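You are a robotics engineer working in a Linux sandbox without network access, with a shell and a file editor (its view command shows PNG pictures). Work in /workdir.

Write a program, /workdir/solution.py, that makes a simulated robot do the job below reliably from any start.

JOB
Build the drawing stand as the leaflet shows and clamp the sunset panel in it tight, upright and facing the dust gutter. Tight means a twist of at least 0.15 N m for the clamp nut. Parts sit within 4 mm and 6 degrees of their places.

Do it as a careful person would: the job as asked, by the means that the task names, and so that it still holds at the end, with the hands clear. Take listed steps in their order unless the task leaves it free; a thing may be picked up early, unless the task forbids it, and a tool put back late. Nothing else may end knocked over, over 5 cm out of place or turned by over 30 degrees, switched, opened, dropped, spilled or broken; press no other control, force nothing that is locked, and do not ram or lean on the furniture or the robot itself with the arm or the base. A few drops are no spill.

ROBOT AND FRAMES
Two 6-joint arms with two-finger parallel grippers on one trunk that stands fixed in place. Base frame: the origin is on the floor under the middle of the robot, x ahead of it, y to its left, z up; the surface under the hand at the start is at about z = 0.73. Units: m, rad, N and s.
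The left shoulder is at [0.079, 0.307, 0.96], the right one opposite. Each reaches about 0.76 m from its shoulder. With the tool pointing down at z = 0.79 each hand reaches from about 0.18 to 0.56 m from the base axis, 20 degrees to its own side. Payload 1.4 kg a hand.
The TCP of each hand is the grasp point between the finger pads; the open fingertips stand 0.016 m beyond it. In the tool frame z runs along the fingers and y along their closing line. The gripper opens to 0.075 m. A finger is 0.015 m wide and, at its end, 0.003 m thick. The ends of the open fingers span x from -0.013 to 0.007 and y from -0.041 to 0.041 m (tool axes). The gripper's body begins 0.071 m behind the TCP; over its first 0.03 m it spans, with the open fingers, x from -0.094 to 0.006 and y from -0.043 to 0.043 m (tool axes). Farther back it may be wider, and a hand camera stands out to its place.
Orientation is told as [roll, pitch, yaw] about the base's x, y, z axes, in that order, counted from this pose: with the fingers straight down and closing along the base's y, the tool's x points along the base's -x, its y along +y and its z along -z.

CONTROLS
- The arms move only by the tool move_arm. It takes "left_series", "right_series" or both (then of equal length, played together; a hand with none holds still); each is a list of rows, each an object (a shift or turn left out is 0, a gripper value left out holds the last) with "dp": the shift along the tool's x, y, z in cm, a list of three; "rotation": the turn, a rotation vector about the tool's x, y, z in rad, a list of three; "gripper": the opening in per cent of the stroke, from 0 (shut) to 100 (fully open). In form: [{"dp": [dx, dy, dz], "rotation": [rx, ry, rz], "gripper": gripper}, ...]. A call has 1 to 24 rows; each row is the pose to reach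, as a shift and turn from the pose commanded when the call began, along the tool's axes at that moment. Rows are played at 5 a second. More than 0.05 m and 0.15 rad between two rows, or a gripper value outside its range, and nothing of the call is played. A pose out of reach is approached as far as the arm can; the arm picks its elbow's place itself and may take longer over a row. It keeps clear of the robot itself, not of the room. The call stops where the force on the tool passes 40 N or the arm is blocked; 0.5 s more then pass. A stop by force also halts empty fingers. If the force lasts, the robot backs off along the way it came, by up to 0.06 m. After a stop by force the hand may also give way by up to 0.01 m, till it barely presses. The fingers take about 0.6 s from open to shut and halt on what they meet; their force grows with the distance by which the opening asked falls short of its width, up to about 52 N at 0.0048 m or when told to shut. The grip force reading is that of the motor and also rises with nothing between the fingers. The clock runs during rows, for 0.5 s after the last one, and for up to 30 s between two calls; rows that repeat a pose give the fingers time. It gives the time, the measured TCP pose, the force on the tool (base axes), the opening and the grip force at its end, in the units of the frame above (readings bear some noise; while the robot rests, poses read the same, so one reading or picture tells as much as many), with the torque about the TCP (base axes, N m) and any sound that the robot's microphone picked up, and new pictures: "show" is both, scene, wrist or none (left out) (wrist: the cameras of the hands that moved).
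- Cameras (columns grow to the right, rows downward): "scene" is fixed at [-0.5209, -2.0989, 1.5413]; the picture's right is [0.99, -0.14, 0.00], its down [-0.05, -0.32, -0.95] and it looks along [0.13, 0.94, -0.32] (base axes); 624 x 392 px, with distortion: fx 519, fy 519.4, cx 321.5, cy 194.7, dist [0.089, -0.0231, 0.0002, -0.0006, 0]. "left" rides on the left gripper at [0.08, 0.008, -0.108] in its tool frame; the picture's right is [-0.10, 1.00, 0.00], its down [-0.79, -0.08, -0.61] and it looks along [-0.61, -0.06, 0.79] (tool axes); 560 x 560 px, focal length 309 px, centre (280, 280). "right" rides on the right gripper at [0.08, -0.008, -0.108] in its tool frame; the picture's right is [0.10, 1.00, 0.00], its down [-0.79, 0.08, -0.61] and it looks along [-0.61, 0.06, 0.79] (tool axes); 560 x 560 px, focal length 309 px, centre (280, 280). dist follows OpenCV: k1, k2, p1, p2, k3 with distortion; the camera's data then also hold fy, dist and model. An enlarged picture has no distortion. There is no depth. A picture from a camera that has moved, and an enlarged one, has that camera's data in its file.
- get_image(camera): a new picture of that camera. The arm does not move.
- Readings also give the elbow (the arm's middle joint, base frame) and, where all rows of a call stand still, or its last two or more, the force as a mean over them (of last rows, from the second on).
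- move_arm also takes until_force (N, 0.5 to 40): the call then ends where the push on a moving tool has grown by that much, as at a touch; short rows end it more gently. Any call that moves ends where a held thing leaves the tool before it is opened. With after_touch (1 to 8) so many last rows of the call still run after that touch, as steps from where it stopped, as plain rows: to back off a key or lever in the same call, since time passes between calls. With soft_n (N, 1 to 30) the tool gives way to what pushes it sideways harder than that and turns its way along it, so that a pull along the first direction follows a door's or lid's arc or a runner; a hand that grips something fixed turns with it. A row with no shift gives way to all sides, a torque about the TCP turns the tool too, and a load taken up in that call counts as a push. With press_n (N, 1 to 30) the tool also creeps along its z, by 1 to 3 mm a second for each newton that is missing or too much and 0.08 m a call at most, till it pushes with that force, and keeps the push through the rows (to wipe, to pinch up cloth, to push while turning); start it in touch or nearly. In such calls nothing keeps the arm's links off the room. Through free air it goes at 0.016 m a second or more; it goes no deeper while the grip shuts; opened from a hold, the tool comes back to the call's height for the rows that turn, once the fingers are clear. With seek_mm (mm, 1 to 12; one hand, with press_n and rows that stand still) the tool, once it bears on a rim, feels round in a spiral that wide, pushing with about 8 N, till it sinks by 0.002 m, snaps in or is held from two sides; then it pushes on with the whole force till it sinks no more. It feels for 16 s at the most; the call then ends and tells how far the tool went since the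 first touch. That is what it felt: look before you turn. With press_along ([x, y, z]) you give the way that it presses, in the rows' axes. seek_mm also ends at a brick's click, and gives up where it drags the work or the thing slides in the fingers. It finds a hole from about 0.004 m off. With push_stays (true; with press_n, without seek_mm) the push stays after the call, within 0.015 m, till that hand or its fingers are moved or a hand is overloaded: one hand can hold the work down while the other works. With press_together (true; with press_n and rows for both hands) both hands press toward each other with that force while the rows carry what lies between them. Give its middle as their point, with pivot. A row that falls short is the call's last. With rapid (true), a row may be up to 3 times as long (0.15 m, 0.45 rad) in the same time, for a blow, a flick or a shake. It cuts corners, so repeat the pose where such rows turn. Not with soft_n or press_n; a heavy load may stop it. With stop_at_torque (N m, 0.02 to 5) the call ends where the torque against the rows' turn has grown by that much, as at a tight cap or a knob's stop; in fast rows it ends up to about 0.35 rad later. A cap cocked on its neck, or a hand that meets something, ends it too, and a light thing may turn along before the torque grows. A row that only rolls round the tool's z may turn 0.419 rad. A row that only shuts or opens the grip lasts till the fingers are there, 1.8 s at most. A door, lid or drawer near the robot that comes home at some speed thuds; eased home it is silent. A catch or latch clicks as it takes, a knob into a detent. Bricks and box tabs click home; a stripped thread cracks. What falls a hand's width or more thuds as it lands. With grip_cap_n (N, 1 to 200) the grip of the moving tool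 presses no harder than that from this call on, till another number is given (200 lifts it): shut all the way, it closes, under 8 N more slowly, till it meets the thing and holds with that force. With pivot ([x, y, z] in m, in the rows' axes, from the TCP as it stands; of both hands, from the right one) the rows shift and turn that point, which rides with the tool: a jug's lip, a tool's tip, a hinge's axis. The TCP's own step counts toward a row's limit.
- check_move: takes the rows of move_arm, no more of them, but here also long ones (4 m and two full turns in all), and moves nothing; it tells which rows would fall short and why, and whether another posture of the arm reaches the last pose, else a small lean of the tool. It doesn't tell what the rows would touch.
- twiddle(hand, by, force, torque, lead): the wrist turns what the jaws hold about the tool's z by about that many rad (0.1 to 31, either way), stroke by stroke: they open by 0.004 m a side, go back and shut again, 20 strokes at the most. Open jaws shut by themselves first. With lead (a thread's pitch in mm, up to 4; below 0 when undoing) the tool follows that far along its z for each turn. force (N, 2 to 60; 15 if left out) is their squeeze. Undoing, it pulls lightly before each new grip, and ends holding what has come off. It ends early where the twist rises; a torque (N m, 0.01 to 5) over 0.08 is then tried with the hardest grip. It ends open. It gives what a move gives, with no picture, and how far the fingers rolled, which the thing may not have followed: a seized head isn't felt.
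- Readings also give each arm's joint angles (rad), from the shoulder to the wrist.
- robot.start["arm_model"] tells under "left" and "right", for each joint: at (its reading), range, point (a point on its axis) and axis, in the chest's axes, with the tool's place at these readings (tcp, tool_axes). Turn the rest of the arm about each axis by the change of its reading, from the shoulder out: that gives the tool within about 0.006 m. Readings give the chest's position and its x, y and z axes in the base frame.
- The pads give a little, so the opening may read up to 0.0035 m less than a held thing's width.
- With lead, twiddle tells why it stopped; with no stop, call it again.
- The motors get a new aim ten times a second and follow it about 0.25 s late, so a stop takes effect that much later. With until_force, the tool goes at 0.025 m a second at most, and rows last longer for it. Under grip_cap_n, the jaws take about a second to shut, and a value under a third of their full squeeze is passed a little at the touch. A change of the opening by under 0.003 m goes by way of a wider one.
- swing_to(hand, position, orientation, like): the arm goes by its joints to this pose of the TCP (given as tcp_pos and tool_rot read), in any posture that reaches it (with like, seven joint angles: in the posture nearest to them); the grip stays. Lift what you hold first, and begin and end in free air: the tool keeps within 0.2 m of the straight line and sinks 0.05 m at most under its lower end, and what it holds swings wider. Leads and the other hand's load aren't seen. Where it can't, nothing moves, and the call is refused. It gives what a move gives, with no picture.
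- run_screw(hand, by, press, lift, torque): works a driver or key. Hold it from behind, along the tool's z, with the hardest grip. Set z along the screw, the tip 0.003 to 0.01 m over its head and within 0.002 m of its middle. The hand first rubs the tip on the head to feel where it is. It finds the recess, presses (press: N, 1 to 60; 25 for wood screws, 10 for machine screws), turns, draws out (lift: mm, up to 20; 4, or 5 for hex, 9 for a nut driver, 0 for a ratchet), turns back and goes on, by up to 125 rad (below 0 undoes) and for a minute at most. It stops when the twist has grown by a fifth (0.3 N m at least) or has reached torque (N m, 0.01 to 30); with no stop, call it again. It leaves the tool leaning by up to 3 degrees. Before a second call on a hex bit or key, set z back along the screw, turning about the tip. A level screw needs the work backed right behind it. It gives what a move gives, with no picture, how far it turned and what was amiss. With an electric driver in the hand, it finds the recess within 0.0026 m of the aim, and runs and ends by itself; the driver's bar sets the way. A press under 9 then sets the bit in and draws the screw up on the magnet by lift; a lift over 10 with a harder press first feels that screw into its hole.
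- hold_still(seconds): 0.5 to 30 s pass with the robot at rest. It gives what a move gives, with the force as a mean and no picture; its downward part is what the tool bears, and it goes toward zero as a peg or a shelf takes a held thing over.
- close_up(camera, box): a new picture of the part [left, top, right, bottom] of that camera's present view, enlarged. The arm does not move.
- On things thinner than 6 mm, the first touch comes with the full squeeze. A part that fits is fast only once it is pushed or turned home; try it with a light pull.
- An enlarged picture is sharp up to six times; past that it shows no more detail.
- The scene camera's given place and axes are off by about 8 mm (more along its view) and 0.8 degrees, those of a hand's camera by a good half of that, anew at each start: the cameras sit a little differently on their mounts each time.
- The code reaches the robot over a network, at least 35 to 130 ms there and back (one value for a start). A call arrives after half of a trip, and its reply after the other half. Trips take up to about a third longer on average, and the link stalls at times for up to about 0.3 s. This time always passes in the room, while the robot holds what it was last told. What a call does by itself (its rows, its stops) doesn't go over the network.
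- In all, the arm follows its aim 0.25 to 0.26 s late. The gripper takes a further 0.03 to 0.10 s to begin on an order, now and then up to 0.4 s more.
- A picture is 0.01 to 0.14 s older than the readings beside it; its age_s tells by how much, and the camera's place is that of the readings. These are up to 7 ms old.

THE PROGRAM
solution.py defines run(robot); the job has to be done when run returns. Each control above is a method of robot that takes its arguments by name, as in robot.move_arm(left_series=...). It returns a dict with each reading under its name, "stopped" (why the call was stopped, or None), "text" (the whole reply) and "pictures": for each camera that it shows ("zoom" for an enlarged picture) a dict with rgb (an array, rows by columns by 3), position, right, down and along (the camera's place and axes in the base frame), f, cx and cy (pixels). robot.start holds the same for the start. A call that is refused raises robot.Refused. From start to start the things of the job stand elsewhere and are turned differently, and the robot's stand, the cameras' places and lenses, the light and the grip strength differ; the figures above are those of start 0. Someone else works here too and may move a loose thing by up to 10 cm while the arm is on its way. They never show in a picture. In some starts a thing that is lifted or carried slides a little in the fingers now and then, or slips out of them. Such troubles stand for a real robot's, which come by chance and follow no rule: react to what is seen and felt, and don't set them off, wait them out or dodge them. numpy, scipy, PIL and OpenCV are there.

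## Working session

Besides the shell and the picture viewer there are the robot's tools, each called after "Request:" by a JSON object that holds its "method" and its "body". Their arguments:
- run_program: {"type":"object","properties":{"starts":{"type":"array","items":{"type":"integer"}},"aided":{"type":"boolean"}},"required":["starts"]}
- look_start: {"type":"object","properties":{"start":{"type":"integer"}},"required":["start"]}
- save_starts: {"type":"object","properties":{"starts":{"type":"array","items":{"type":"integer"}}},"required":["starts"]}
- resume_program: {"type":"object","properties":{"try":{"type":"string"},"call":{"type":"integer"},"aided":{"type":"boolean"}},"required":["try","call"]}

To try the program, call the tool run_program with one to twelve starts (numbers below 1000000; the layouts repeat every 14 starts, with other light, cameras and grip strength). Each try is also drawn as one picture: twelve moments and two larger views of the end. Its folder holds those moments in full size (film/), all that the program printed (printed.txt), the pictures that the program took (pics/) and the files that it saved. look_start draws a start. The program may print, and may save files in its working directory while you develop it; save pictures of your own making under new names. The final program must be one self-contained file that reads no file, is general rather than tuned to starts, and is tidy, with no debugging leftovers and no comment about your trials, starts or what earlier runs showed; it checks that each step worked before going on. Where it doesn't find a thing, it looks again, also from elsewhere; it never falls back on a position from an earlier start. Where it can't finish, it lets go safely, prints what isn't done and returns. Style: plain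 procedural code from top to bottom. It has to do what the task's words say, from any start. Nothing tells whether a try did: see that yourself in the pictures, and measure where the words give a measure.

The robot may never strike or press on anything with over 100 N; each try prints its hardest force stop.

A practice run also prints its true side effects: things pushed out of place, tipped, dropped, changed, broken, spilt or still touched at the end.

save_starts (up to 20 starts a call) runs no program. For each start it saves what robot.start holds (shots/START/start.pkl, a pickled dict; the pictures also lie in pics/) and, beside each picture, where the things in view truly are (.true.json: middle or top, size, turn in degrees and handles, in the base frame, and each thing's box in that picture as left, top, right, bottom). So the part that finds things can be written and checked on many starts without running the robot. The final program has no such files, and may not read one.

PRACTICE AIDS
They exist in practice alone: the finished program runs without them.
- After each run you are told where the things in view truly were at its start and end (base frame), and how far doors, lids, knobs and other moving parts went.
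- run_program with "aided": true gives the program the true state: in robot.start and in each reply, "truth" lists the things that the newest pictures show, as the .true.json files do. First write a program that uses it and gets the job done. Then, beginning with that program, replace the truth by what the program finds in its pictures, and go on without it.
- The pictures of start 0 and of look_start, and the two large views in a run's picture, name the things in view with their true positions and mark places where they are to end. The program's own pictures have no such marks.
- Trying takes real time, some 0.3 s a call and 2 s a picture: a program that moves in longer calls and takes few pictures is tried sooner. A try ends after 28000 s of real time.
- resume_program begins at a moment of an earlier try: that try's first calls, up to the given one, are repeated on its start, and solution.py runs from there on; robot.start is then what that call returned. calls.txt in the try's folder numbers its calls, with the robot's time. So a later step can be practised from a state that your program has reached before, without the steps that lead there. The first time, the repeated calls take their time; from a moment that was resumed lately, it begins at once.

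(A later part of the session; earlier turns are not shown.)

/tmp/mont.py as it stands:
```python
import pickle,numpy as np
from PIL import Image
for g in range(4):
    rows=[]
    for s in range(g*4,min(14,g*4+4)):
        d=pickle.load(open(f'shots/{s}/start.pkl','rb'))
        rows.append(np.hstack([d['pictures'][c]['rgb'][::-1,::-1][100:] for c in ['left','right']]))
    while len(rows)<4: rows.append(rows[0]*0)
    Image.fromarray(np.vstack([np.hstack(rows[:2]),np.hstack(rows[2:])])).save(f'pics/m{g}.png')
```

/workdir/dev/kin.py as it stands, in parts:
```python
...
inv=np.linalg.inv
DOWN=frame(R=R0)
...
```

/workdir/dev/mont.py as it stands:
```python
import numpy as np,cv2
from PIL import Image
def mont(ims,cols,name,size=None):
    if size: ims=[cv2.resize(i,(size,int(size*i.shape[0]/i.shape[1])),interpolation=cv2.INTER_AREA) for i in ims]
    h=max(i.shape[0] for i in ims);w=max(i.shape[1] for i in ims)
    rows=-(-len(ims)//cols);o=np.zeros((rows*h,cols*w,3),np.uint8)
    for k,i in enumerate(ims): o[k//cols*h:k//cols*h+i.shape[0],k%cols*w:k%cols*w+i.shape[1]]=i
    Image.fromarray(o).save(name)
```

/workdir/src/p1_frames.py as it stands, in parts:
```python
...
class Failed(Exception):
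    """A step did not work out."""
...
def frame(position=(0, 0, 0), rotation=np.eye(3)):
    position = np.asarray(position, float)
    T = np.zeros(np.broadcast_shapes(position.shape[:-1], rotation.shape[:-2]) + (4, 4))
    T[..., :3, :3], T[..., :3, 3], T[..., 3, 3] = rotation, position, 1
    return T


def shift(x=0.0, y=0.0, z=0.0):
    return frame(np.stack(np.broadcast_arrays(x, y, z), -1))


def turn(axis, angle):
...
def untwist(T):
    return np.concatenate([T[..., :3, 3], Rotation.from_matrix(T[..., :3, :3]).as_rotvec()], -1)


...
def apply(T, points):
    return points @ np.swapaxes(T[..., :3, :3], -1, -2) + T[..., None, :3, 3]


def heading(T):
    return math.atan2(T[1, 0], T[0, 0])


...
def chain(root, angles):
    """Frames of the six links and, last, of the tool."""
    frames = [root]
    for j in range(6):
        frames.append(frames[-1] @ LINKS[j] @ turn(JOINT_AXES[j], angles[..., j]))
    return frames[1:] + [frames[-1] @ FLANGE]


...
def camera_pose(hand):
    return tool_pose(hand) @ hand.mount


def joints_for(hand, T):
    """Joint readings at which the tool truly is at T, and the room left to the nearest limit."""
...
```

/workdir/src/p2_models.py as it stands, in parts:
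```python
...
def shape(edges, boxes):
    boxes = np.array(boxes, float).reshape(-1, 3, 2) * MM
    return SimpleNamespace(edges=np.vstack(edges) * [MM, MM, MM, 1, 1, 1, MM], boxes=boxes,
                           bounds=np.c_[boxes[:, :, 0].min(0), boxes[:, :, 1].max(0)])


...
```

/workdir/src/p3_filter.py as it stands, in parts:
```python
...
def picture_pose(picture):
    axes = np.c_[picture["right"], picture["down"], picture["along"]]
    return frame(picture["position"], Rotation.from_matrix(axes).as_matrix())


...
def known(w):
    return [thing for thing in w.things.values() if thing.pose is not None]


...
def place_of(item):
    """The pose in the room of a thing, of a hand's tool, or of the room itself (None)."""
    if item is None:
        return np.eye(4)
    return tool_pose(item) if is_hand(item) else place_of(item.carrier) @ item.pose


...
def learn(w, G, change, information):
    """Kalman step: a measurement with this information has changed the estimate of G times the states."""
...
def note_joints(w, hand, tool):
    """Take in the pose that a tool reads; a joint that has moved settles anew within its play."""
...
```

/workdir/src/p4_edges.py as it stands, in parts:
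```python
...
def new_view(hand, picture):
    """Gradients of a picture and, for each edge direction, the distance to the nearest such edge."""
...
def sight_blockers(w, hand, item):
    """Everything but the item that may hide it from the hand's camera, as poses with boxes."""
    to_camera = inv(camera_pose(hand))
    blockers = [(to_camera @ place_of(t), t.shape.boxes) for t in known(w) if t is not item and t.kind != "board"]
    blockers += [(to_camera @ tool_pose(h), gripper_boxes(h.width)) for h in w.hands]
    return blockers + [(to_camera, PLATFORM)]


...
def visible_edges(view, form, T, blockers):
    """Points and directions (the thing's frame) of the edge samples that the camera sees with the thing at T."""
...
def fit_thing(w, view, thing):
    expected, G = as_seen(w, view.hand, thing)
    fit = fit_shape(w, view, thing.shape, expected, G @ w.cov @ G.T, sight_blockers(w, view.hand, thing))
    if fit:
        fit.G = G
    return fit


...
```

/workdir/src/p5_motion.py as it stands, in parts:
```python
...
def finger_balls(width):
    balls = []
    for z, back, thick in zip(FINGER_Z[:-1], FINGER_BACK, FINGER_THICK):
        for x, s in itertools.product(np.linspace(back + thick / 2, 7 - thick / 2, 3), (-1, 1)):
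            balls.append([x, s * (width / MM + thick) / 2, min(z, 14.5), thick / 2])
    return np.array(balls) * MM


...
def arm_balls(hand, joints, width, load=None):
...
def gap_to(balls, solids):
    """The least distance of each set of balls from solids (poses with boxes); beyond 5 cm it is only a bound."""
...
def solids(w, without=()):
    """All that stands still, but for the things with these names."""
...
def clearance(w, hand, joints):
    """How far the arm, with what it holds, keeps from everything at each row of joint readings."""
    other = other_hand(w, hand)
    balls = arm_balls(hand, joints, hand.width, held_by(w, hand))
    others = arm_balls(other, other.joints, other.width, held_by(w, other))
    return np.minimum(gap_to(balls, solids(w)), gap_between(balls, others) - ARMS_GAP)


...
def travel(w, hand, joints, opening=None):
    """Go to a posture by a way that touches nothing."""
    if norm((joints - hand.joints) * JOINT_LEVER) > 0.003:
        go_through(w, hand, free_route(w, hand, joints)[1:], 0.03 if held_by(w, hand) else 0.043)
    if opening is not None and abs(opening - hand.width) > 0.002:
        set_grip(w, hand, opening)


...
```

```bash
cd /workdir/src && cat > p6_look.py <<'E'
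# ---------------------------------------------------------------- looking

def take_view(w, hand, zoom_on=None):
    """A new picture, enlarged round the given points of the room if they fill only a small part of it."""
    picture = None
    if zoom_on is not None:
        lens = w.robot.start["pictures"][hand.name]
        size, seen = len(lens["rgb"]), apply(inv(camera_pose(hand)), zoom_on)
        uv = lens["f"] * seen[:, :2] / np.maximum(seen[:, 2:], 0.01) + [lens["cx"], lens["cy"]]
        side = int(max(np.ptp(uv, axis=0).max() + 50, 160))
        if side < 0.8 * size:
            left, top = np.clip((uv.min(0) + uv.max(0) - side) / 2, 0, size - side).astype(int).tolist()
            picture = w.robot.close_up(camera=hand.name, box=[left, top, left + side, top + side])["pictures"]["zoom"]
    picture = picture or w.robot.get_image(camera=hand.name)["pictures"][hand.name]
    note_joints(w, hand, picture_pose(picture) @ inv(hand.given_mount))
    return new_view(hand, picture)


def follow_things(w, view):
    """Fit all known things in a view, the surest first. Gives the fits, with `good` set on those learnt from."""
    def vagueness(thing):
        return w.cov.diagonal()[thing.at:thing.at + 6] @ [1, 1, 1, 0.01, 0.01, 0.01] / len(thing.shape.edges)

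    fits = {}
    for thing in sorted(known(w), key=vagueness):
        fit = fit_thing(w, view, thing)
        if fit and fit.count >= 25:
            fits[thing.name], fit.good = fit, fit.share > 0.55 and fit.surprise < 35
            if fit.good:
                learn(w, fit.G, fit.change, fit.information)
    return fits


def look(w, hand, zoom_on=None):
    """Take a picture and learn from it. Gives the names of the things found where they were expected."""
    fits = follow_things(w, take_view(w, hand, zoom_on))
    return {name for name, fit in fits.items() if fit.good}


def corners(thing, T=None):
    return apply(place_of(thing) if T is None else T, np.array(list(itertools.product(*thing.shape.bounds))))


def middle(thing):
    return corners(thing).mean(0)


def view_worth(w, hand, joints, spot, things):
    """How well the things' edges near a spot would show from this posture."""
    lens, present = w.robot.start["pictures"][hand.name], hand.joints
    view = SimpleNamespace(f=lens["f"], centre=np.array([lens["cx"], lens["cy"]]), size=len(lens["rgb"]))
    hand.joints, worth = joints, 0
    camera = camera_pose(hand)
    for thing in things:
        T = place_of(thing)
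        points = apply(T, visible_edges(view, thing.shape, inv(camera) @ T, sight_blockers(w, hand, thing))[0])
        worth += math.log(1 + (0.15 + np.exp(-norm(points - spot, axis=1) / 0.04)).sum()) / len(things)
    hand.joints = present
    return worth - 0.7 * math.log(norm(camera[:3, 3] - spot))


def go_to_see(w, hand, spot, things, beside=None):
    """Bring a camera to where it sees the things near a spot, if need be from another side than the eye `beside`."""
    bearing, rise, roll, reach, dip = w.random.uniform([-PI, 0.2, -1, 0.19, 0.1], [PI, 1.45, 1, 0.36, 0.45], (4000, 5)).T
    cameras = frame(spot) @ turn(Z, bearing) @ turn(X, PI / 2 + rise) @ turn(Z, PI + roll) @ shift(z=-reach)
    joints, room = joints_for(hand, cameras @ turn(X, -dip) @ inv(hand.mount))
    merit = -0.4 * norm((joints - hand.joints) * JOINT_LEVER, axis=1)
    if beside is not None:
        merit += 0.8 * norm(np.cross(cameras[:, :3, 2], (spot - beside) / norm(spot - beside)), axis=1)
    chosen = np.flatnonzero(room > 0.08)[:300]
    chosen = chosen[clearance(w, hand, joints[chosen]) > 0.035][:30]
    for k in sorted(chosen, key=lambda k: -merit[k] - view_worth(w, hand, joints[k], spot, things))[:3]:
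        try:
            return travel(w, hand, joints[k], STROKE) is None
        except Failed:
            continue
    return False


E
cat > p7_grasp.py <<'E'
# ---------------------------------------------------------------- taking things and putting them down

def grips_at(point, closing, width, depths, cost=0.0):
    """Tool poses in a thing's frame that pinch it at a point (mm), closing along a level direction, from all round."""
    about, depth, flip = (v.ravel() for v in np.meshgrid(np.radians(np.arange(0, 360, 5)), depths, (0, PI)))
    tools = frame(np.array(point) * MM) @ turn(Z, closing + flip) @ turn(Y, about) @ DOWN @ shift(z=(depth - 16) * MM)
    return [SimpleNamespace(tool=T, width=width * MM, cost=cost + 0.06 * (max(depths) - d)) for T, d in zip(tools, depth)]


def grip_table(grips, upright=0.6):
    """Grips as arrays. `upright` is the cost of a radian between the fingers and the thing's own downward direction."""
    tools = np.array([g.tool for g in grips])
    return SimpleNamespace(tools=tools, widths=np.array([g.width for g in grips]),
                           costs=np.array([g.cost for g in grips]) + upright * np.arccos(np.clip(-tools[:, 2, 2], -1, 1)))


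GRIPS = {
    "post": grip_table([g for s in (-1, 1) for g in grips_at((0, 0, 85 * s), PI / 2, 18, (6, 7), 0.3)
                        + grips_at((0, 0, 64 * s), PI / 2, 26, (5, 7)) + grips_at((0, 0, 45 * s), PI / 2, 26, (5, 7))], 0),
    "ledge": grip_table([g for x in (0, -25, 25, -55, 55) for g in grips_at((x, 0, 16), 0, 36, (5, 10), abs(x) / 60)]),
    "gutter": grip_table([g for x in (0, -25, 25, -55, 55) for g in grips_at((x, 0, 14), 0, 34, (4, 7), abs(x) / 60)]),
    "rail": grip_table([g for x in (0, -20, 20, -40, 40) for g in grips_at((x, 0, 14), 0, 22, (5, 10), abs(x) / 60)]
                       + [g for a in range(6) for g in grips_at((0, 0, 38), a * PI / 6, 6, (5, 10), 3)]),
    "clamp": grip_table([g for y in (0, -12, 12) for g in grips_at((0, y, 17), PI / 2, 50, (6, 10), abs(y) / 40)]
                        + [g for x in (0, -12, 12) for g in grips_at((x, 0, 15), 0, 53, (6, 10), abs(x) / 40)]),
    "nut": grip_table([g for a in range(12) for g in grips_at((0, 0, 9), a * PI / 12, 28, (4, 6))]),
}
SYMMETRIES = {"post": [np.eye(4), turn(X, PI), turn(Y, PI), turn(Z, PI)], "gutter": [np.eye(4), turn(Z, PI)],
              "rail": [np.eye(4), turn(Z, PI)], "nut": list(turn(Z, np.arange(24) * PI / 12))}
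RESTING = {"post": shift(z=0.009) @ turn(X, PI / 2)}
# The hand may come at a light thing askew (about the vertical, and leaning sideways): it turns as the fingers shut.
SKEWS = np.array(list(itertools.product((0, -0.15, 0.15, -0.3, 0.3, -0.45, 0.45), (0, -0.15, 0.15, -0.3, 0.3))))
IN_HAND = [0.002, 0.001, 0.002, 0.02, 0.04, 0.02]
JUST_PUT = [0.003, 0.003, 0.001, 0.01, 0.01, 0.03]


def backed_off(tools, distance):
    """The same tool poses, drawn back between straight up and along the fingers."""
    way = [0, 0, 1] - tools[..., :3, 2] - tools[..., 2:3, 1] * tools[..., :3, 1]
    return frame(distance * way / norm(way, axis=-1, keepdims=True).clip(0.1)) @ tools


def reach_cost(hand, *stages):
    """The cost of nearing a joint's limit, for tool poses given stage by stage; infinite where out of reach."""
    room = np.min([joints_for(hand, tools)[1] for tools in stages], 0)
    return np.where(room > 0.02, 6 * np.maximum(0.15 - room, 0), np.inf)


def touch_cost(w, hand, costs, openings, without, *stages):
    """Add to finite costs that of coming near anything with the open hand; infinite where it would touch."""
    costs, around = costs.copy(), solids(w, without)
    fingers = len(finger_balls(0))
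    for tools, opening in itertools.product(stages, np.unique(openings)):
        chosen = np.isfinite(costs) & (openings == opening)
        if chosen.any():
            balls = arm_balls(hand, joints_for(hand, tools[chosen])[0], min(opening, STROKE))
            arm_gap, finger_gap = gap_to(balls[:, :-fingers], around), gap_to(balls[:, -fingers:], around)
            costs[chosen] += np.where(np.minimum(arm_gap, finger_gap) > 0.0012, 50 * np.maximum(0.012 - arm_gap, 0), np.inf)
    return costs


def ways_to_take(w, hand, thing, T, chosen, skews=SKEWS):
    """For each chosen grip on a thing at T: the least cost of taking it so, the tool pose, and the opening."""
    grips = GRIPS[thing.kind]
    square = T @ grips.tools[chosen]
    ways = SimpleNamespace(costs=np.full(len(square), np.inf), tools=square.copy(), openings=np.zeros(len(square)))
    for swivel, lean in skews:
        tips = frame((square @ shift(z=0.01))[:, :3, 3])
        tools = shift(z=0.02 * abs(lean)) @ tips @ turn(Z, swivel) @ inv(tips) @ square
        tools = tools @ shift(z=0.01) @ turn(X, lean) @ shift(z=-0.01)
        reach = grips.costs[chosen] + 4 * abs(swivel) + 6 * abs(lean) + reach_cost(hand, tools, backed_off(tools, 0.05))
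        for play_room, extra in ((0.024, 0), (0.012, 0.5)):
            openings = grips.widths[chosen] * (1 + swivel ** 2) + play_room + 0.02 * abs(swivel)
            costs = np.where((reach + extra < ways.costs) & (tools[:, 2, 2] < 0), reach + extra, np.inf)
            costs = touch_cost(w, hand, costs, openings, (), tools, backed_off(tools, 0.02), backed_off(tools, 0.05))
            better = costs < ways.costs
            ways.costs[better], ways.tools[better], ways.openings[better] = costs[better], tools[better], openings[better]
    return ways


def cost_to_put(w, hand, thing, T, chosen, height):
    """The cost, for each chosen grip, of lowering a thing to T from this height and letting go."""
    grips = GRIPS[thing.kind]
    tools = T @ grips.tools[chosen]
    stages = tools, shift(z=height) @ tools, backed_off(tools, 0.03)
    return touch_cost(w, hand, reach_cost(hand, *stages), grips.widths[chosen] + 0.012, [thing.name], *stages)


def outline_gap(thing, poses, T, bounds):
    """How far, seen from above, a thing at each of these poses stays from a box at T."""
    ours = corners(thing, poses)[..., :2]
    theirs = apply(T, np.array(list(itertools.product(*bounds))))[:, :2]
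    axes = np.concatenate([poses[:, :2, :3], np.broadcast_to(T[:2, :3], (len(poses), 2, 3))], 2) + 1e-9
    axes = axes / norm(axes, axis=1, keepdims=True)
    a, b = ours @ axes, theirs @ axes
    return np.maximum(a.min(1) - b.max(1), b.min(1) - a.max(1)).max(1)


def free_room(w, thing, poses):
    """How far, seen from above, a thing at each of these poses stays from all other things."""
    around = [(place_of(t), t.shape.bounds) for t in known(w) if t is not thing and t.kind != "board"]
    around += [(place_of(w.things["board"]), box) for box in NEIGHBOURS]
    return np.min([outline_gap(thing, poses, *other) for other in around], 0)


def resting_places(w, thing):
    """Poses in which a thing can lie flat on the table or on the board, clear of the others and of the building site."""
    board, base = w.things["board"], w.things["base"]
    x, y, yaw = (v.ravel() for v in np.meshgrid(np.arange(0.25, 0.54, 0.035), np.arange(-0.54, 0.5, 0.045), np.arange(12) * PI / 6))
    poses = shift(x, y, TABLE_Z) @ turn(Z, yaw) @ RESTING.get(thing.kind, np.eye(4))
    on_board = apply(inv(place_of(board)), corners(thing, poses))
    on_board = ((abs(on_board[..., 0]) < 0.36) & (on_board[..., 1] > 0.01)).all(1)
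    poses[on_board, 2, 3] += BOARD_Z - TABLE_Z
    flat = on_board | (outline_gap(thing, poses, place_of(board), board.shape.bounds) > 0.012)
    room = np.minimum(free_room(w, thing, poses), outline_gap(thing, poses, building_site(w), base.shape.bounds) - 0.01)
    return poses[flat & (room > 0.025)]


def best_move(takes, put_costs, chosen, goal):
    """The cheapest pairing of taking and putting, given both for each hand."""
    moves = []
    for (hand, ways), costs, indices in zip(takes, put_costs, chosen):
        if len(indices):
            k = np.argmin(ways.costs[indices] + costs)
            grip = indices[k]
            moves.append(SimpleNamespace(hand=hand, grip=grip, tool=ways.tools[grip], opening=ways.openings[grip],
                                         cost=ways.costs[grip] + costs[k], goal=goal))
    return min(moves, key=lambda move: move.cost, default=SimpleNamespace(cost=np.inf))


def plan_move(w, thing, goal=None, height=0.03, allowed=True):
    """How to bring a thing to a goal with one of the allowed grips: at once (`final`) or by way of a resting place.

    Without a goal, the thing is only put out of the way.
    """
    grips = GRIPS[thing.kind]
    takes = [(hand, ways_to_take(w, hand, thing, place_of(thing), slice(None))) for hand in w.hands]
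    takeable = [np.flatnonzero(np.isfinite(ways.costs)) for _, ways in takes]
    best, final_costs = SimpleNamespace(cost=np.inf), np.full((2, len(grips.costs)), np.inf)
    fitting = np.flatnonzero(np.broadcast_to(allowed, grips.costs.shape))
    for symmetry in [] if goal is None else SYMMETRIES.get(thing.kind, [np.eye(4)]):
        costs = [cost_to_put(w, hand, thing, goal @ symmetry, fitting, height) for hand in w.hands]
        final_costs[:, fitting] = np.minimum(final_costs[:, fitting], costs)
        best = min(best, best_move(takes, costs, [fitting] * 2, goal @ symmetry), key=lambda move: move.cost)
    best.final = True
    if best.cost < 2.5:
        return best
    places = resting_places(w, thing)
    takeable = [indices[np.argsort(ways.costs[indices])[:40]] for indices, (_, ways) in zip(takeable, takes)]
    onward = [np.argsort(costs + grips.costs)[:min(30, np.isfinite(costs).sum())] for costs in final_costs]

    def rough(choices, costs):
        by_hand = [reach_cost(hand, places[:, None] @ grips.tools[k[::3]]) + c[k[::3]]
                   for hand, k, c in zip(w.hands, choices, costs)]
        return np.concatenate(by_hand, 1).min(1, initial=20)

    distance = norm(places[:, :2, 3] - (place_of(thing) if goal is None else goal)[:2, 3], axis=1)
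    guess = distance + 2 * rough(takeable, [ways.costs for _, ways in takes]) + rough(onward, final_costs + grips.costs)
    for k in np.argsort(guess + w.random.random(len(guess)) * 0.3)[:25]:
        costs = [cost_to_put(w, hand, thing, places[k], indices, 0.04) for hand, indices in zip(w.hands, takeable)]
        move = best_move(takes, costs, takeable, places[k])
        later = [ways_to_take(w, hand, thing, places[k], indices, SKEWS[:1]).costs + costs[indices]
                 for hand, indices, costs in zip(w.hands, onward, final_costs)]
        move.cost, move.final = move.cost + 1.5 + distance[k] + np.concatenate(later).min(initial=20), False
        best = min(best, move, key=lambda m: m.cost)
    if not np.isfinite(best.cost):
        raise Failed(f"no hand can take the {thing.name} where it lies")
    return best


E
cat > p8_build.py <<'E'
# ---------------------------------------------------------------- the stand

SEATS = {"post 1": shift(-0.07, 0.04, 0.105), "post 2": shift(0.07, 0.04, 0.105), "ledge": shift(0, 0.012, 0.03),
         "gutter": shift(0, -0.035, 0.0255), "rail": shift(0, 0.04, 0.18), "panel": shift(0, 0.022, 0.0385),
         "clamp": shift(0, 0.0324, 0.19), "nut": shift(0, 0.04, 0.212)}


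def building_site(w):
    """On the table before the drawing board, the gutter's recess towards the robot: there the hands reach every step."""
    board = place_of(w.things["board"])
    edge = board[:3, 3] + board[:3, 0] * (-0.1 - board[1, 3]) / board[1, 0]
    return shift(min(edge[0] - 0.072, 0.325), -0.1, TABLE_Z) @ turn(Z, heading(board))


E
cd ../dev && cat > t_plan.py <<'E'
from common import *
for s in map(int,sys.argv[1:]):
    w=pickle.load(open('/workdir/tmp/w%d.pkl'%s,'rb'));T=w.things
    site=building_site(w);T['base'].pose=site;print('start',s,site[:2,3])
    for n in ['post 1','post 2','ledge','gutter','rail','panel','clamp','nut']:
        t=T[n]
        for k in range(3 if n!='panel' else 0):
            t0=time.time();g=GRIPS[t.kind]
            try: m=plan_move(w,t,site@SEATS[n],.03,allowed=(g.tools[:,2,2]<-.999) if n=='nut' else g.widths>.01)
            except Failed as e: print('  ',n,e);break
            G=g.tools[m.grip];sk=untwist(inv(place_of(t)@G)@m.tool)[3:]
            print('  ',n,m.hand.name,'final' if m.final else 'stage %s'%m.goal[:2,3],'cost %.1f'%m.cost,'at',G[:3,3]*1e3,'tilt %.0f'%np.degrees(np.arctan2(-G[2,0],-G[2,2])),'skew',sk,'%.1fs'%(time.time()-t0))
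            if m.final: break
            t.pose=m.goal
        t.pose=site@SEATS[n]
E
export OMP_NUM_THREADS=1; python t_plan.py 0 1 2 3 > ../tmp/o1 & python t_plan.py  6 8 12; wait; cat ../tmp/o1
```

```text
start 6 [ 0.29 -0.1 ]
   post 1 right final cost 0.1 at [  0.     6.36 -70.36] tilt -135 skew [-0.  0.  0.] 6.7s
   post 2 right final cost 0.4 at [ 0.    8.19 90.74] tilt 55 skew [-0. -0.  0.] 6.6s
   ledge left final cost 1.9 at [-2.54  0.   21.44] tilt 25 skew [0. 0. 0.] 3.5s
   gutter right stage [ 0.43 -0.05] cost 21.7 at [ 0. -0. 23.] tilt 0 skew [ 0. -0.  0.] 6.3s
   gutter right stage [ 0.43 -0.14] cost 21.7 at [ 0. -0. 23.] tilt 0 skew [0. 0. 0.] 5.5s
   gutter right stage [ 0.43 -0.09] cost 21.7 at [ 0. -0. 23.] tilt 0 skew [0. 0. 0.] 6.0s
   rail right final cost 0.4 at [20.52  0.   19.98] tilt -5 skew [ 0.  0. -0.] 6.6s
   clamp left final cost 0.2 at [-2.05  0.   20.64] tilt 20 skew [-0. -0. -0.] 4.3s
   nut right final cost 2.2 at [-0.  0. 21.] tilt 0 skew [ 0.15 -0.   -0.  ] 4.6s
start 8 [ 0.33 -0.1 ]
   post 1 right final cost 0.3 at [  0.     8.97 -45.78] tilt -95 skew [ 0.  0. -0.] 6.2s
   post 2 right final cost 0.5 at [ 0.    9.53 39.5 ] tilt -120 skew [ 0. -0. -0.] 6.1s
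   ledge left final cost 2.2 at [-2.54  0.   21.44] tilt 25 skew [-0.06 -0.   -0.14] 3.5s
   gutter left stage [0.32 0.13] cost 21.7 at [-0.  0. 23.] tilt 0 skew [ 0. -0.  0.] 4.2s
   gutter right stage [ 0.32 -0.32] cost 21.7 at [-0.  0. 23.] tilt 0 skew [0. 0. 0.] 4.9s
   gutter right stage [0.32 0.09] cost 21.7 at [-0.  0. 23.] tilt 0 skew [0. 0. 0.] 3.6s
   rail right final cost 0.1 at [ 1.04 -0.   19.91] tilt 10 skew [ 0.  0. -0.] 3.6s
   clamp left stage [ 0.5  -0.14] cost 2.0 at [-0.   -3.44 21.91] tilt 35 skew [ 0.  0. -0.] 3.6s
   clamp right final cost 0.0 at [ 0. -0. 21.] tilt 0 skew [-0.  0.  0.] 3.5s
   nut right stage [ 0.5  -0.09] cost 3.2 at [-3.86 -6.68 18.19] tilt 40 skew [-0.15  0.   -0.  ] 4.0s
   nut right final cost 0.1 at [ 0.  0. 19.] tilt 0 skew [-0. -0. -0.] 9.5s
start 12 [ 0.33 -0.1 ]
   post 1 right final cost 0.5 at [ 0.   10.96 45.96] tilt 85 skew [ 0. -0.  0.] 6.2s
   post 2 right final cost 0.4 at [  0.     9.01 -70.31] tilt -125 skew [ 0. -0. -0.] 5.1s
   ledge left final cost 1.6 at [-2.54  0.   21.44] tilt 25 skew [-0. -0.  0.] 3.7s
   gutter left stage [0.29 0.09] cost 21.8 at [ 1.56  0.   22.86] tilt -10 skew [-0.  0.  0.] 3.1s
   gutter right stage [ 0.5  -0.14] cost 21.8 at [ 1.56  0.   22.86] tilt -10 skew [ 0. -0.  0.] 7.7s
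   gutter right stage [ 0.5  -0.09] cost 21.7 at [-0.  0. 23.] tilt 0 skew [0. 0. 0.] 3.7s
   rail right stage [ 0.46 -0.23] cost 5.6 at [-2.6  4.5 41. ] tilt 60 skew [0. 0. 0.] 3.3s
   rail right final cost 0.0 at [ 0. -0. 20.] tilt 0 skew [0. 0. 0.] 8.6s
   clamp left final cost 0.3 at [-2.54  0.   20.44] tilt 25 skew [-0. -0.  0.] 4.0s
   nut right final cost 1.0 at [ 0. -0. 19.] tilt 0 skew [ 0.15  0.   -0.  ] 7.3s
start 0 [ 0.33 -0.1 ]
   post 1 right final cost 0.3 at [ 0.    9.01 70.31] tilt 55 skew [-0. -0.  0.] 6.9s
   post 2 right final cost 0.7 at [  0.     9.53 -69.5 ] tilt -120 skew [0. 0. 0.] 5.4s
   ledge left stage [0.32 0.18] cost 3.3 at [ 0. -0. 22.] tilt 0 skew [ 0. -0.  0.] 3.9s
   ledge left final cost 1.6 at [-2.54  0.   21.44] tilt 25 skew [0. 0. 0.] 5.3s
   gutter left stage [0.32 0.13] cost 21.7 at [ 0. -0. 23.] tilt 0 skew [ 0. -0.  0.] 4.3s
   gutter right stage [ 0.5  -0.09] cost 21.7 at [-0.  0. 23.] tilt 0 skew [0. 0. 0.] 4.6s
   gutter right stage [0.32 0.09] cost 21.7 at [-0.  0. 23.] tilt 0 skew [0. 0. 0.] 4.4s
   rail right final cost 0.8 at [ 2.05  0.   19.64] tilt -20 skew [-0.05 -0.    0.14] 4.4s
   clamp left final cost 0.7 at [-4.6   0.   18.86] tilt 50 skew [ 0. -0. -0.] 2.1s
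   nut right final cost 0.7 at [-0.  0. 21.] tilt 0 skew [ 0.  0. -0.] 5.1s
start 1 [ 0.32 -0.1 ]
   post 1 right final cost 1.0 at [ 0.  9. 85.] tilt 90 skew [-0. -0.  0.] 7.2s
   post 2 right final cost 1.6 at [  0.     8.43 -71.07] tilt -130 skew [-0.15  0.    0.  ] 6.1s
   ledge left final cost 1.6 at [-2.54  0.   21.44] tilt 25 skew [-0. -0. -0.] 3.6s
   gutter left stage [0.5  0.04] cost 21.8 at [ 0. -0. 23.] tilt 0 skew [-0.  0. -0.] 5.3s
   gutter left stage [0.46 0.04] cost 21.7 at [ 0. -0. 23.] tilt 0 skew [0. 0. 0.] 5.9s
   gutter left stage [0.5  0.04] cost 21.8 at [ 0. -0. 23.] tilt 0 skew [0. 0. 0.] 4.9s
   rail right final cost 0.3 at [-0.52  0.   19.98] tilt 5 skew [ 0. -0.  0.] 12.5s
   clamp left final cost 0.3 at [-2.54  0.   20.44] tilt 25 skew [-0.  0. -0.] 3.1s
   nut right final cost 2.0 at [-0. -0. 21.] tilt 0 skew [ 0.15 -0.    0.  ] 4.1s
start 2 [ 0.32 -0.1 ]
   post 1 right final cost 1.0 at [  0.     8.43 -71.07] tilt -130 skew [0.15 0.   0.  ] 8.4s
   post 2 right final cost 0.1 at [  0.     8.43 -71.07] tilt -130 skew [-0. -0. -0.] 6.1s
   ledge left final cost 2.5 at [-2.54  0.   21.44] tilt 25 skew [-0.06  0.   -0.14] 2.2s
   gutter left stage [0.46 0.09] cost 21.8 at [-0.78  0.   22.97] tilt 5 skew [-0.  0.  0.] 2.6s
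   gutter left stage [0.46 0.04] cost 21.7 at [-0.  0. 23.] tilt 0 skew [0. 0. 0.] 4.9s
   gutter left stage [0.46 0.04] cost 21.7 at [-0.  0. 23.] tilt 0 skew [0. 0. 0.] 4.7s
   rail right final cost 0.2 at [-1.55  0.   19.8 ] tilt 15 skew [-0. -0. -0.] 3.6s
   clamp left final cost 1.6 at [-2.54  0.   20.44] tilt 25 skew [0.12 0.05 0.27] 3.8s
   nut no hand can take the nut where it lies
start 3 [ 0.33 -0.1 ]
   post 1 right final cost 0.1 at [  0.     8.43 -71.07] tilt -130 skew [0. 0. 0.] 6.0s
   post 2 right final cost 0.3 at [  0.     9.01 -70.31] tilt -125 skew [-0.  0. -0.] 5.6s
   ledge left final cost 2.2 at [-2.54  0.   21.44] tilt 25 skew [-0.06  0.   -0.14] 2.7s
   gutter left stage [0.32 0.09] cost 22.0 at [ 2.33  0.   22.69] tilt -15 skew [ 0.  0. -0.] 5.0s
   gutter left stage [0.32 0.09] cost 21.7 at [-0.  0. 23.] tilt 0 skew [0. 0. 0.] 7.9s
   gutter right stage [ 0.5  -0.14] cost 21.7 at [-0.  0. 23.] tilt 0 skew [0. 0. 0.] 8.9s
   rail right final cost 0.3 at [ 2.54  0.   19.44] tilt -25 skew [-0. -0.  0.] 6.4s
   clamp left stage [ 0.5  -0.09] cost 2.0 at [ 3.  -0.  20.2] tilt 30 skew [-0.  0.  0.] 4.9s
   clamp right final cost 0.0 at [ 0. -0. 21.] tilt 0 skew [-0. -0.  0.] 6.1s
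   nut no hand can take the nut where it lies
```

```bash
cd /workdir && cat runs/010_start2/calls.txt | head -8; python - <<'E'
import cv2,pickle,glob,numpy as np
print(glob.glob('/workdir/runs/00[2-8]*/pics/*.png').__len__())
for d in sorted(glob.glob('/workdir/runs/00[2-8]*')): print(d,len(glob.glob(d+'/pics/*.png')))
E
ls pics; cd dev; python - <<'E'
from mont import *
import glob
fs=sorted(glob.glob('/workdir/runs/00[78]_start1/pics/*.png'))
print([f[14:] for f in fs])
mont([np.array(Image.open(f).convert('RGB')) for f in fs][:40],8,'../tmp/a.png',220)
E
```

```text
1 1.3 s swing_to
2 2.5 s swing_to
3 3.9 s swing_to
4 5.0 s hold_still
5 5.1 s get_image
6 6.0 s swing_to
7 7.1 s hold_still
8 7.2 s get_image
272
/workdir/runs/002_start1 3
/workdir/runs/003_start1 9
/workdir/runs/004_start1 16
/workdir/runs/005_start1 63
/workdir/runs/005_start2 63
/workdir/runs/006_start1 69
/workdir/runs/006_start11 9
/workdir/runs/006_start3 7
/workdir/runs/007_start1 15
/workdir/runs/008_start1 18
a.png
m0.png
m1.png
m2.png
m3.png
p_base.png
p_block.png
p_clamp.png
p_gutter.png
p_ledge.png
p_nut.png
p_post.png
p_rail.png
['007_start1/pics/000_left.png', '007_start1/pics/000_right.png', '007_start1/pics/000_scene.png', '007_start1/pics/005_left.png', '007_start1/pics/009_left.png', '007_start1/pics/013_left.png', '007_start1/pics/017_left.png', '007_start1/pics/022_left.png', '007_start1/pics/025_left.png', '007_start1/pics/028_right.png', '007_start1/pics/032_right.png', '007_start1/pics/035_right.png', '007_start1/pics/039_right.png', '007_start1/pics/042_right.png', '007_start1/pics/045_right.png', '008_start1/pics/000_left.png', '008_start1/pics/000_right.png', '008_start1/pics/000_scene.png', '008_start1/pics/005_left.png', '008_start1/pics/009_left.png', '008_start1/pics/013_left.png',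 '008_start1/pics/017_left.png', '008_start1/pics/022_left.png', '008_start1/pics/025_left.png', '008_start1/pics/028_right.png', '008_start1/pics/032_right.png', '008_start1/pics/035_right.png', '008_start1/pics/039_right.png', '008_start1/pics/042_right.png', '008_start1/pics/045_right.png', '008_start1/pics/050_left.png', '008_start1/pics/053_left.png', '008_start1/pics/084_zoom.png']
```

View /workdir/tmp/a.png

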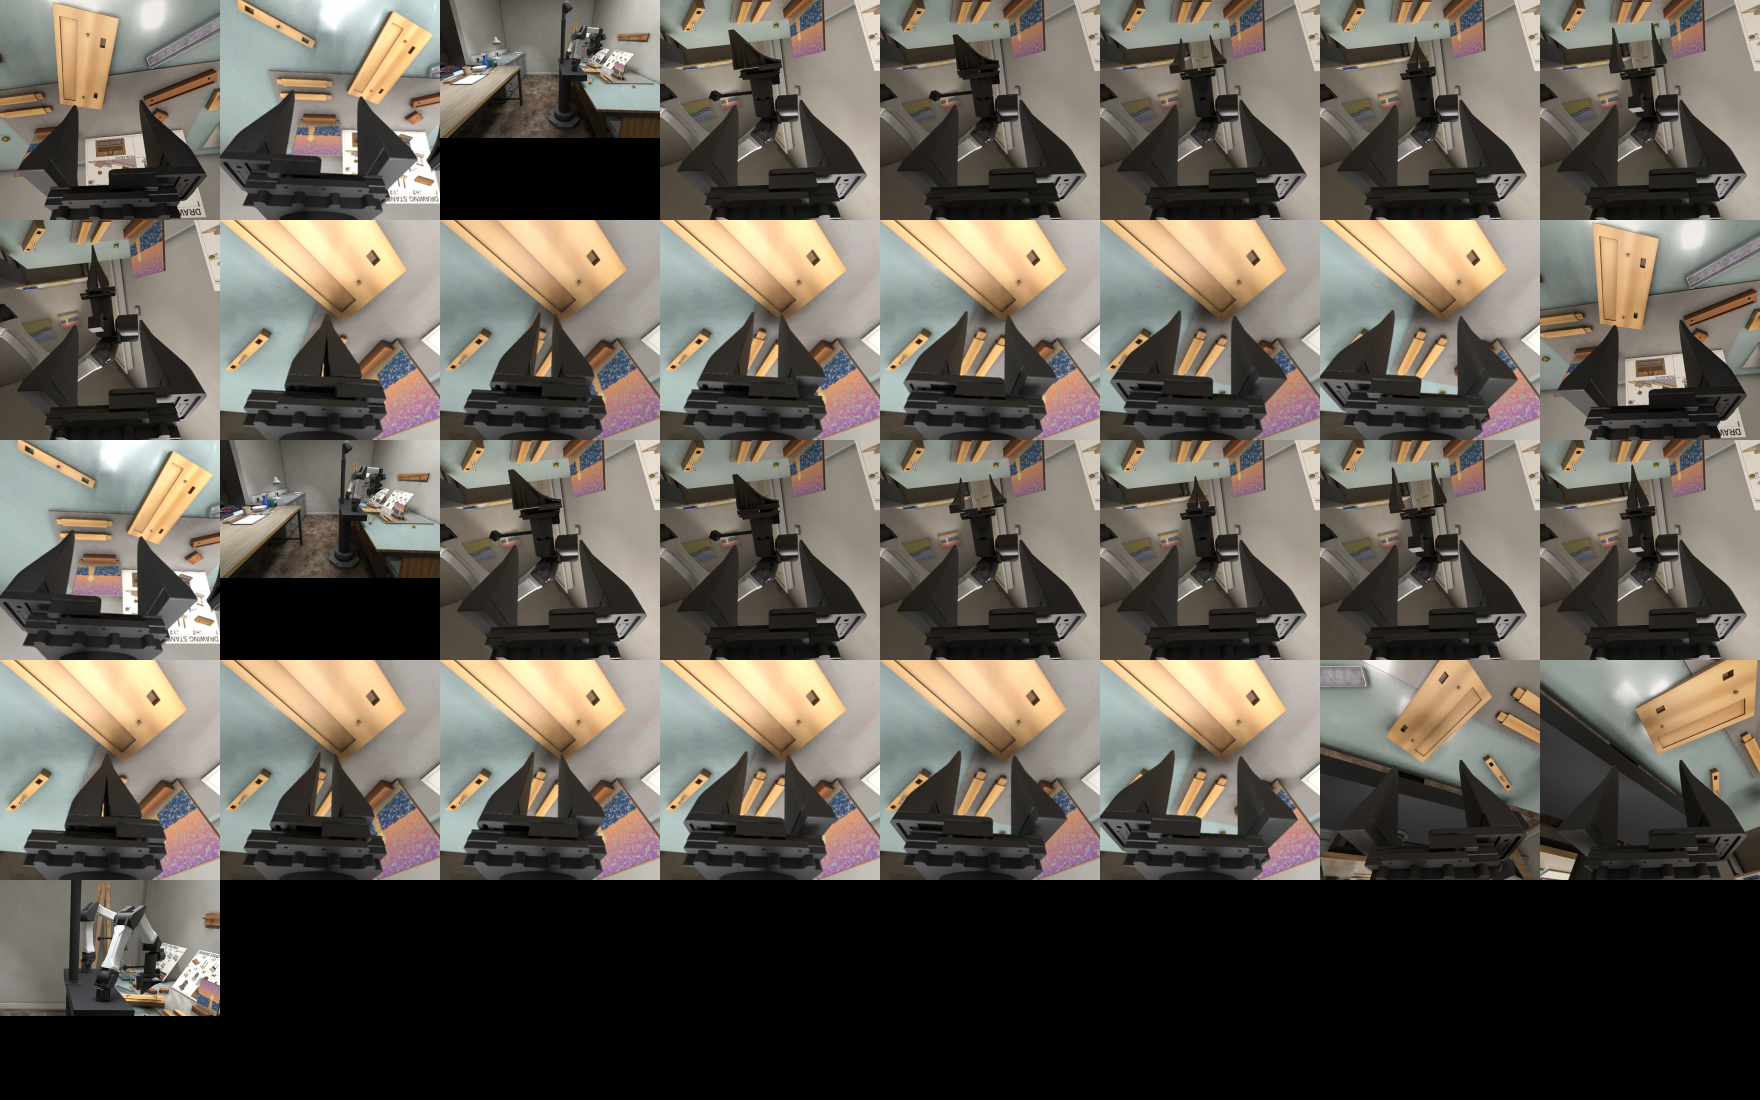

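```bash
cd /workdir/dev && cat > t_sv.py <<'E'
from common import *
w=pickle.load(open('/workdir/tmp/w0.pkl','rb'));h=w.hands[0]
for a in [(-.7,-.15,-.05,1.42,0,-.5),(-.55,.4,-.75,1.42,.15,-.4),(.2,.35,-.7,1.42,0,.1),(.3,-.2,.15,1.42,0,0),(-.3,.35,-.15,1.25,-.15,1.3),(-.35,.3,.1,.7,-.7,.7),(.35,-.35,.2,1.25,0,0)]:
    T=chain(h.shoulder,np.array(a))[6];C=T@h.given_mount
    def hit(u,v):
        d=C[:3,:3]@[(u-280)/309,(v-280)/309,1];return (C[:3,3]+d*(.74-C[2,3])/d[2])[:2]
    print(a,T[:3,3],C[:3,3],hit(0,0),hit(560,0),hit(0,235),hit(560,235),hit(280,130))
E
python t_sv.py
```

```text
(-0.7, -0.15, -0.05, 1.42, 0, -0.5) [0.24 0.12 1.09] [0.14 0.16 1.17] [ 0.13 -0.24] [0.3  0.34] [ 0.45 -0.75] [0.66 0.45] [0.36 0.03]
(-0.55, 0.4, -0.75, 1.42, 0.15, -0.4) [0.42 0.09 1.11] [0.3  0.12 1.17] [ 0.43 -0.25] [0.56 0.37] [ 0.86 -0.8 ] [1.13 0.67] [0.66 0.03]
(0.2, 0.35, -0.7, 1.42, 0, 0.1) [0.45 0.38 1.12] [0.33 0.37 1.17] [0.51 0.12] [0.52 0.76] [ 0.94 -0.2 ] [1.12 1.31] [0.69 0.42]
(0.3, -0.2, 0.15, 1.42, 0, 0) [0.26 0.36 1.05] [0.17 0.34 1.14] [0.27 0.1 ] [0.16 0.62] [ 0.59 -0.03] [0.41 0.89] [0.33 0.38]
(-0.3, 0.35, -0.15, 1.25, -0.15, 1.3) [0.43 0.2  0.97] [0.43 0.3  1.07] [0.25 0.3 ] [0.69 0.24] [0.09 0.1 ] [ 0.85 -0.05] [0.45 0.17]
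(-0.35, 0.3, 0.1, 0.7, -0.7, 0.7) [0.42 0.08 0.96] [0.39 0.21 0.98] [ 0.2  -0.07] [0.62 0.05] [-0.58 -1.43] [ 1.22 -0.38] [ 0.46 -0.18]
(0.35, -0.35, 0.2, 1.25, 0, 0) [0.28 0.38 1.07] [0.16 0.35 1.13] [0.38 0.14] [0.24 0.69] [ 0.84 -0.07] [0.59 1.18] [0.46 0.44]
```

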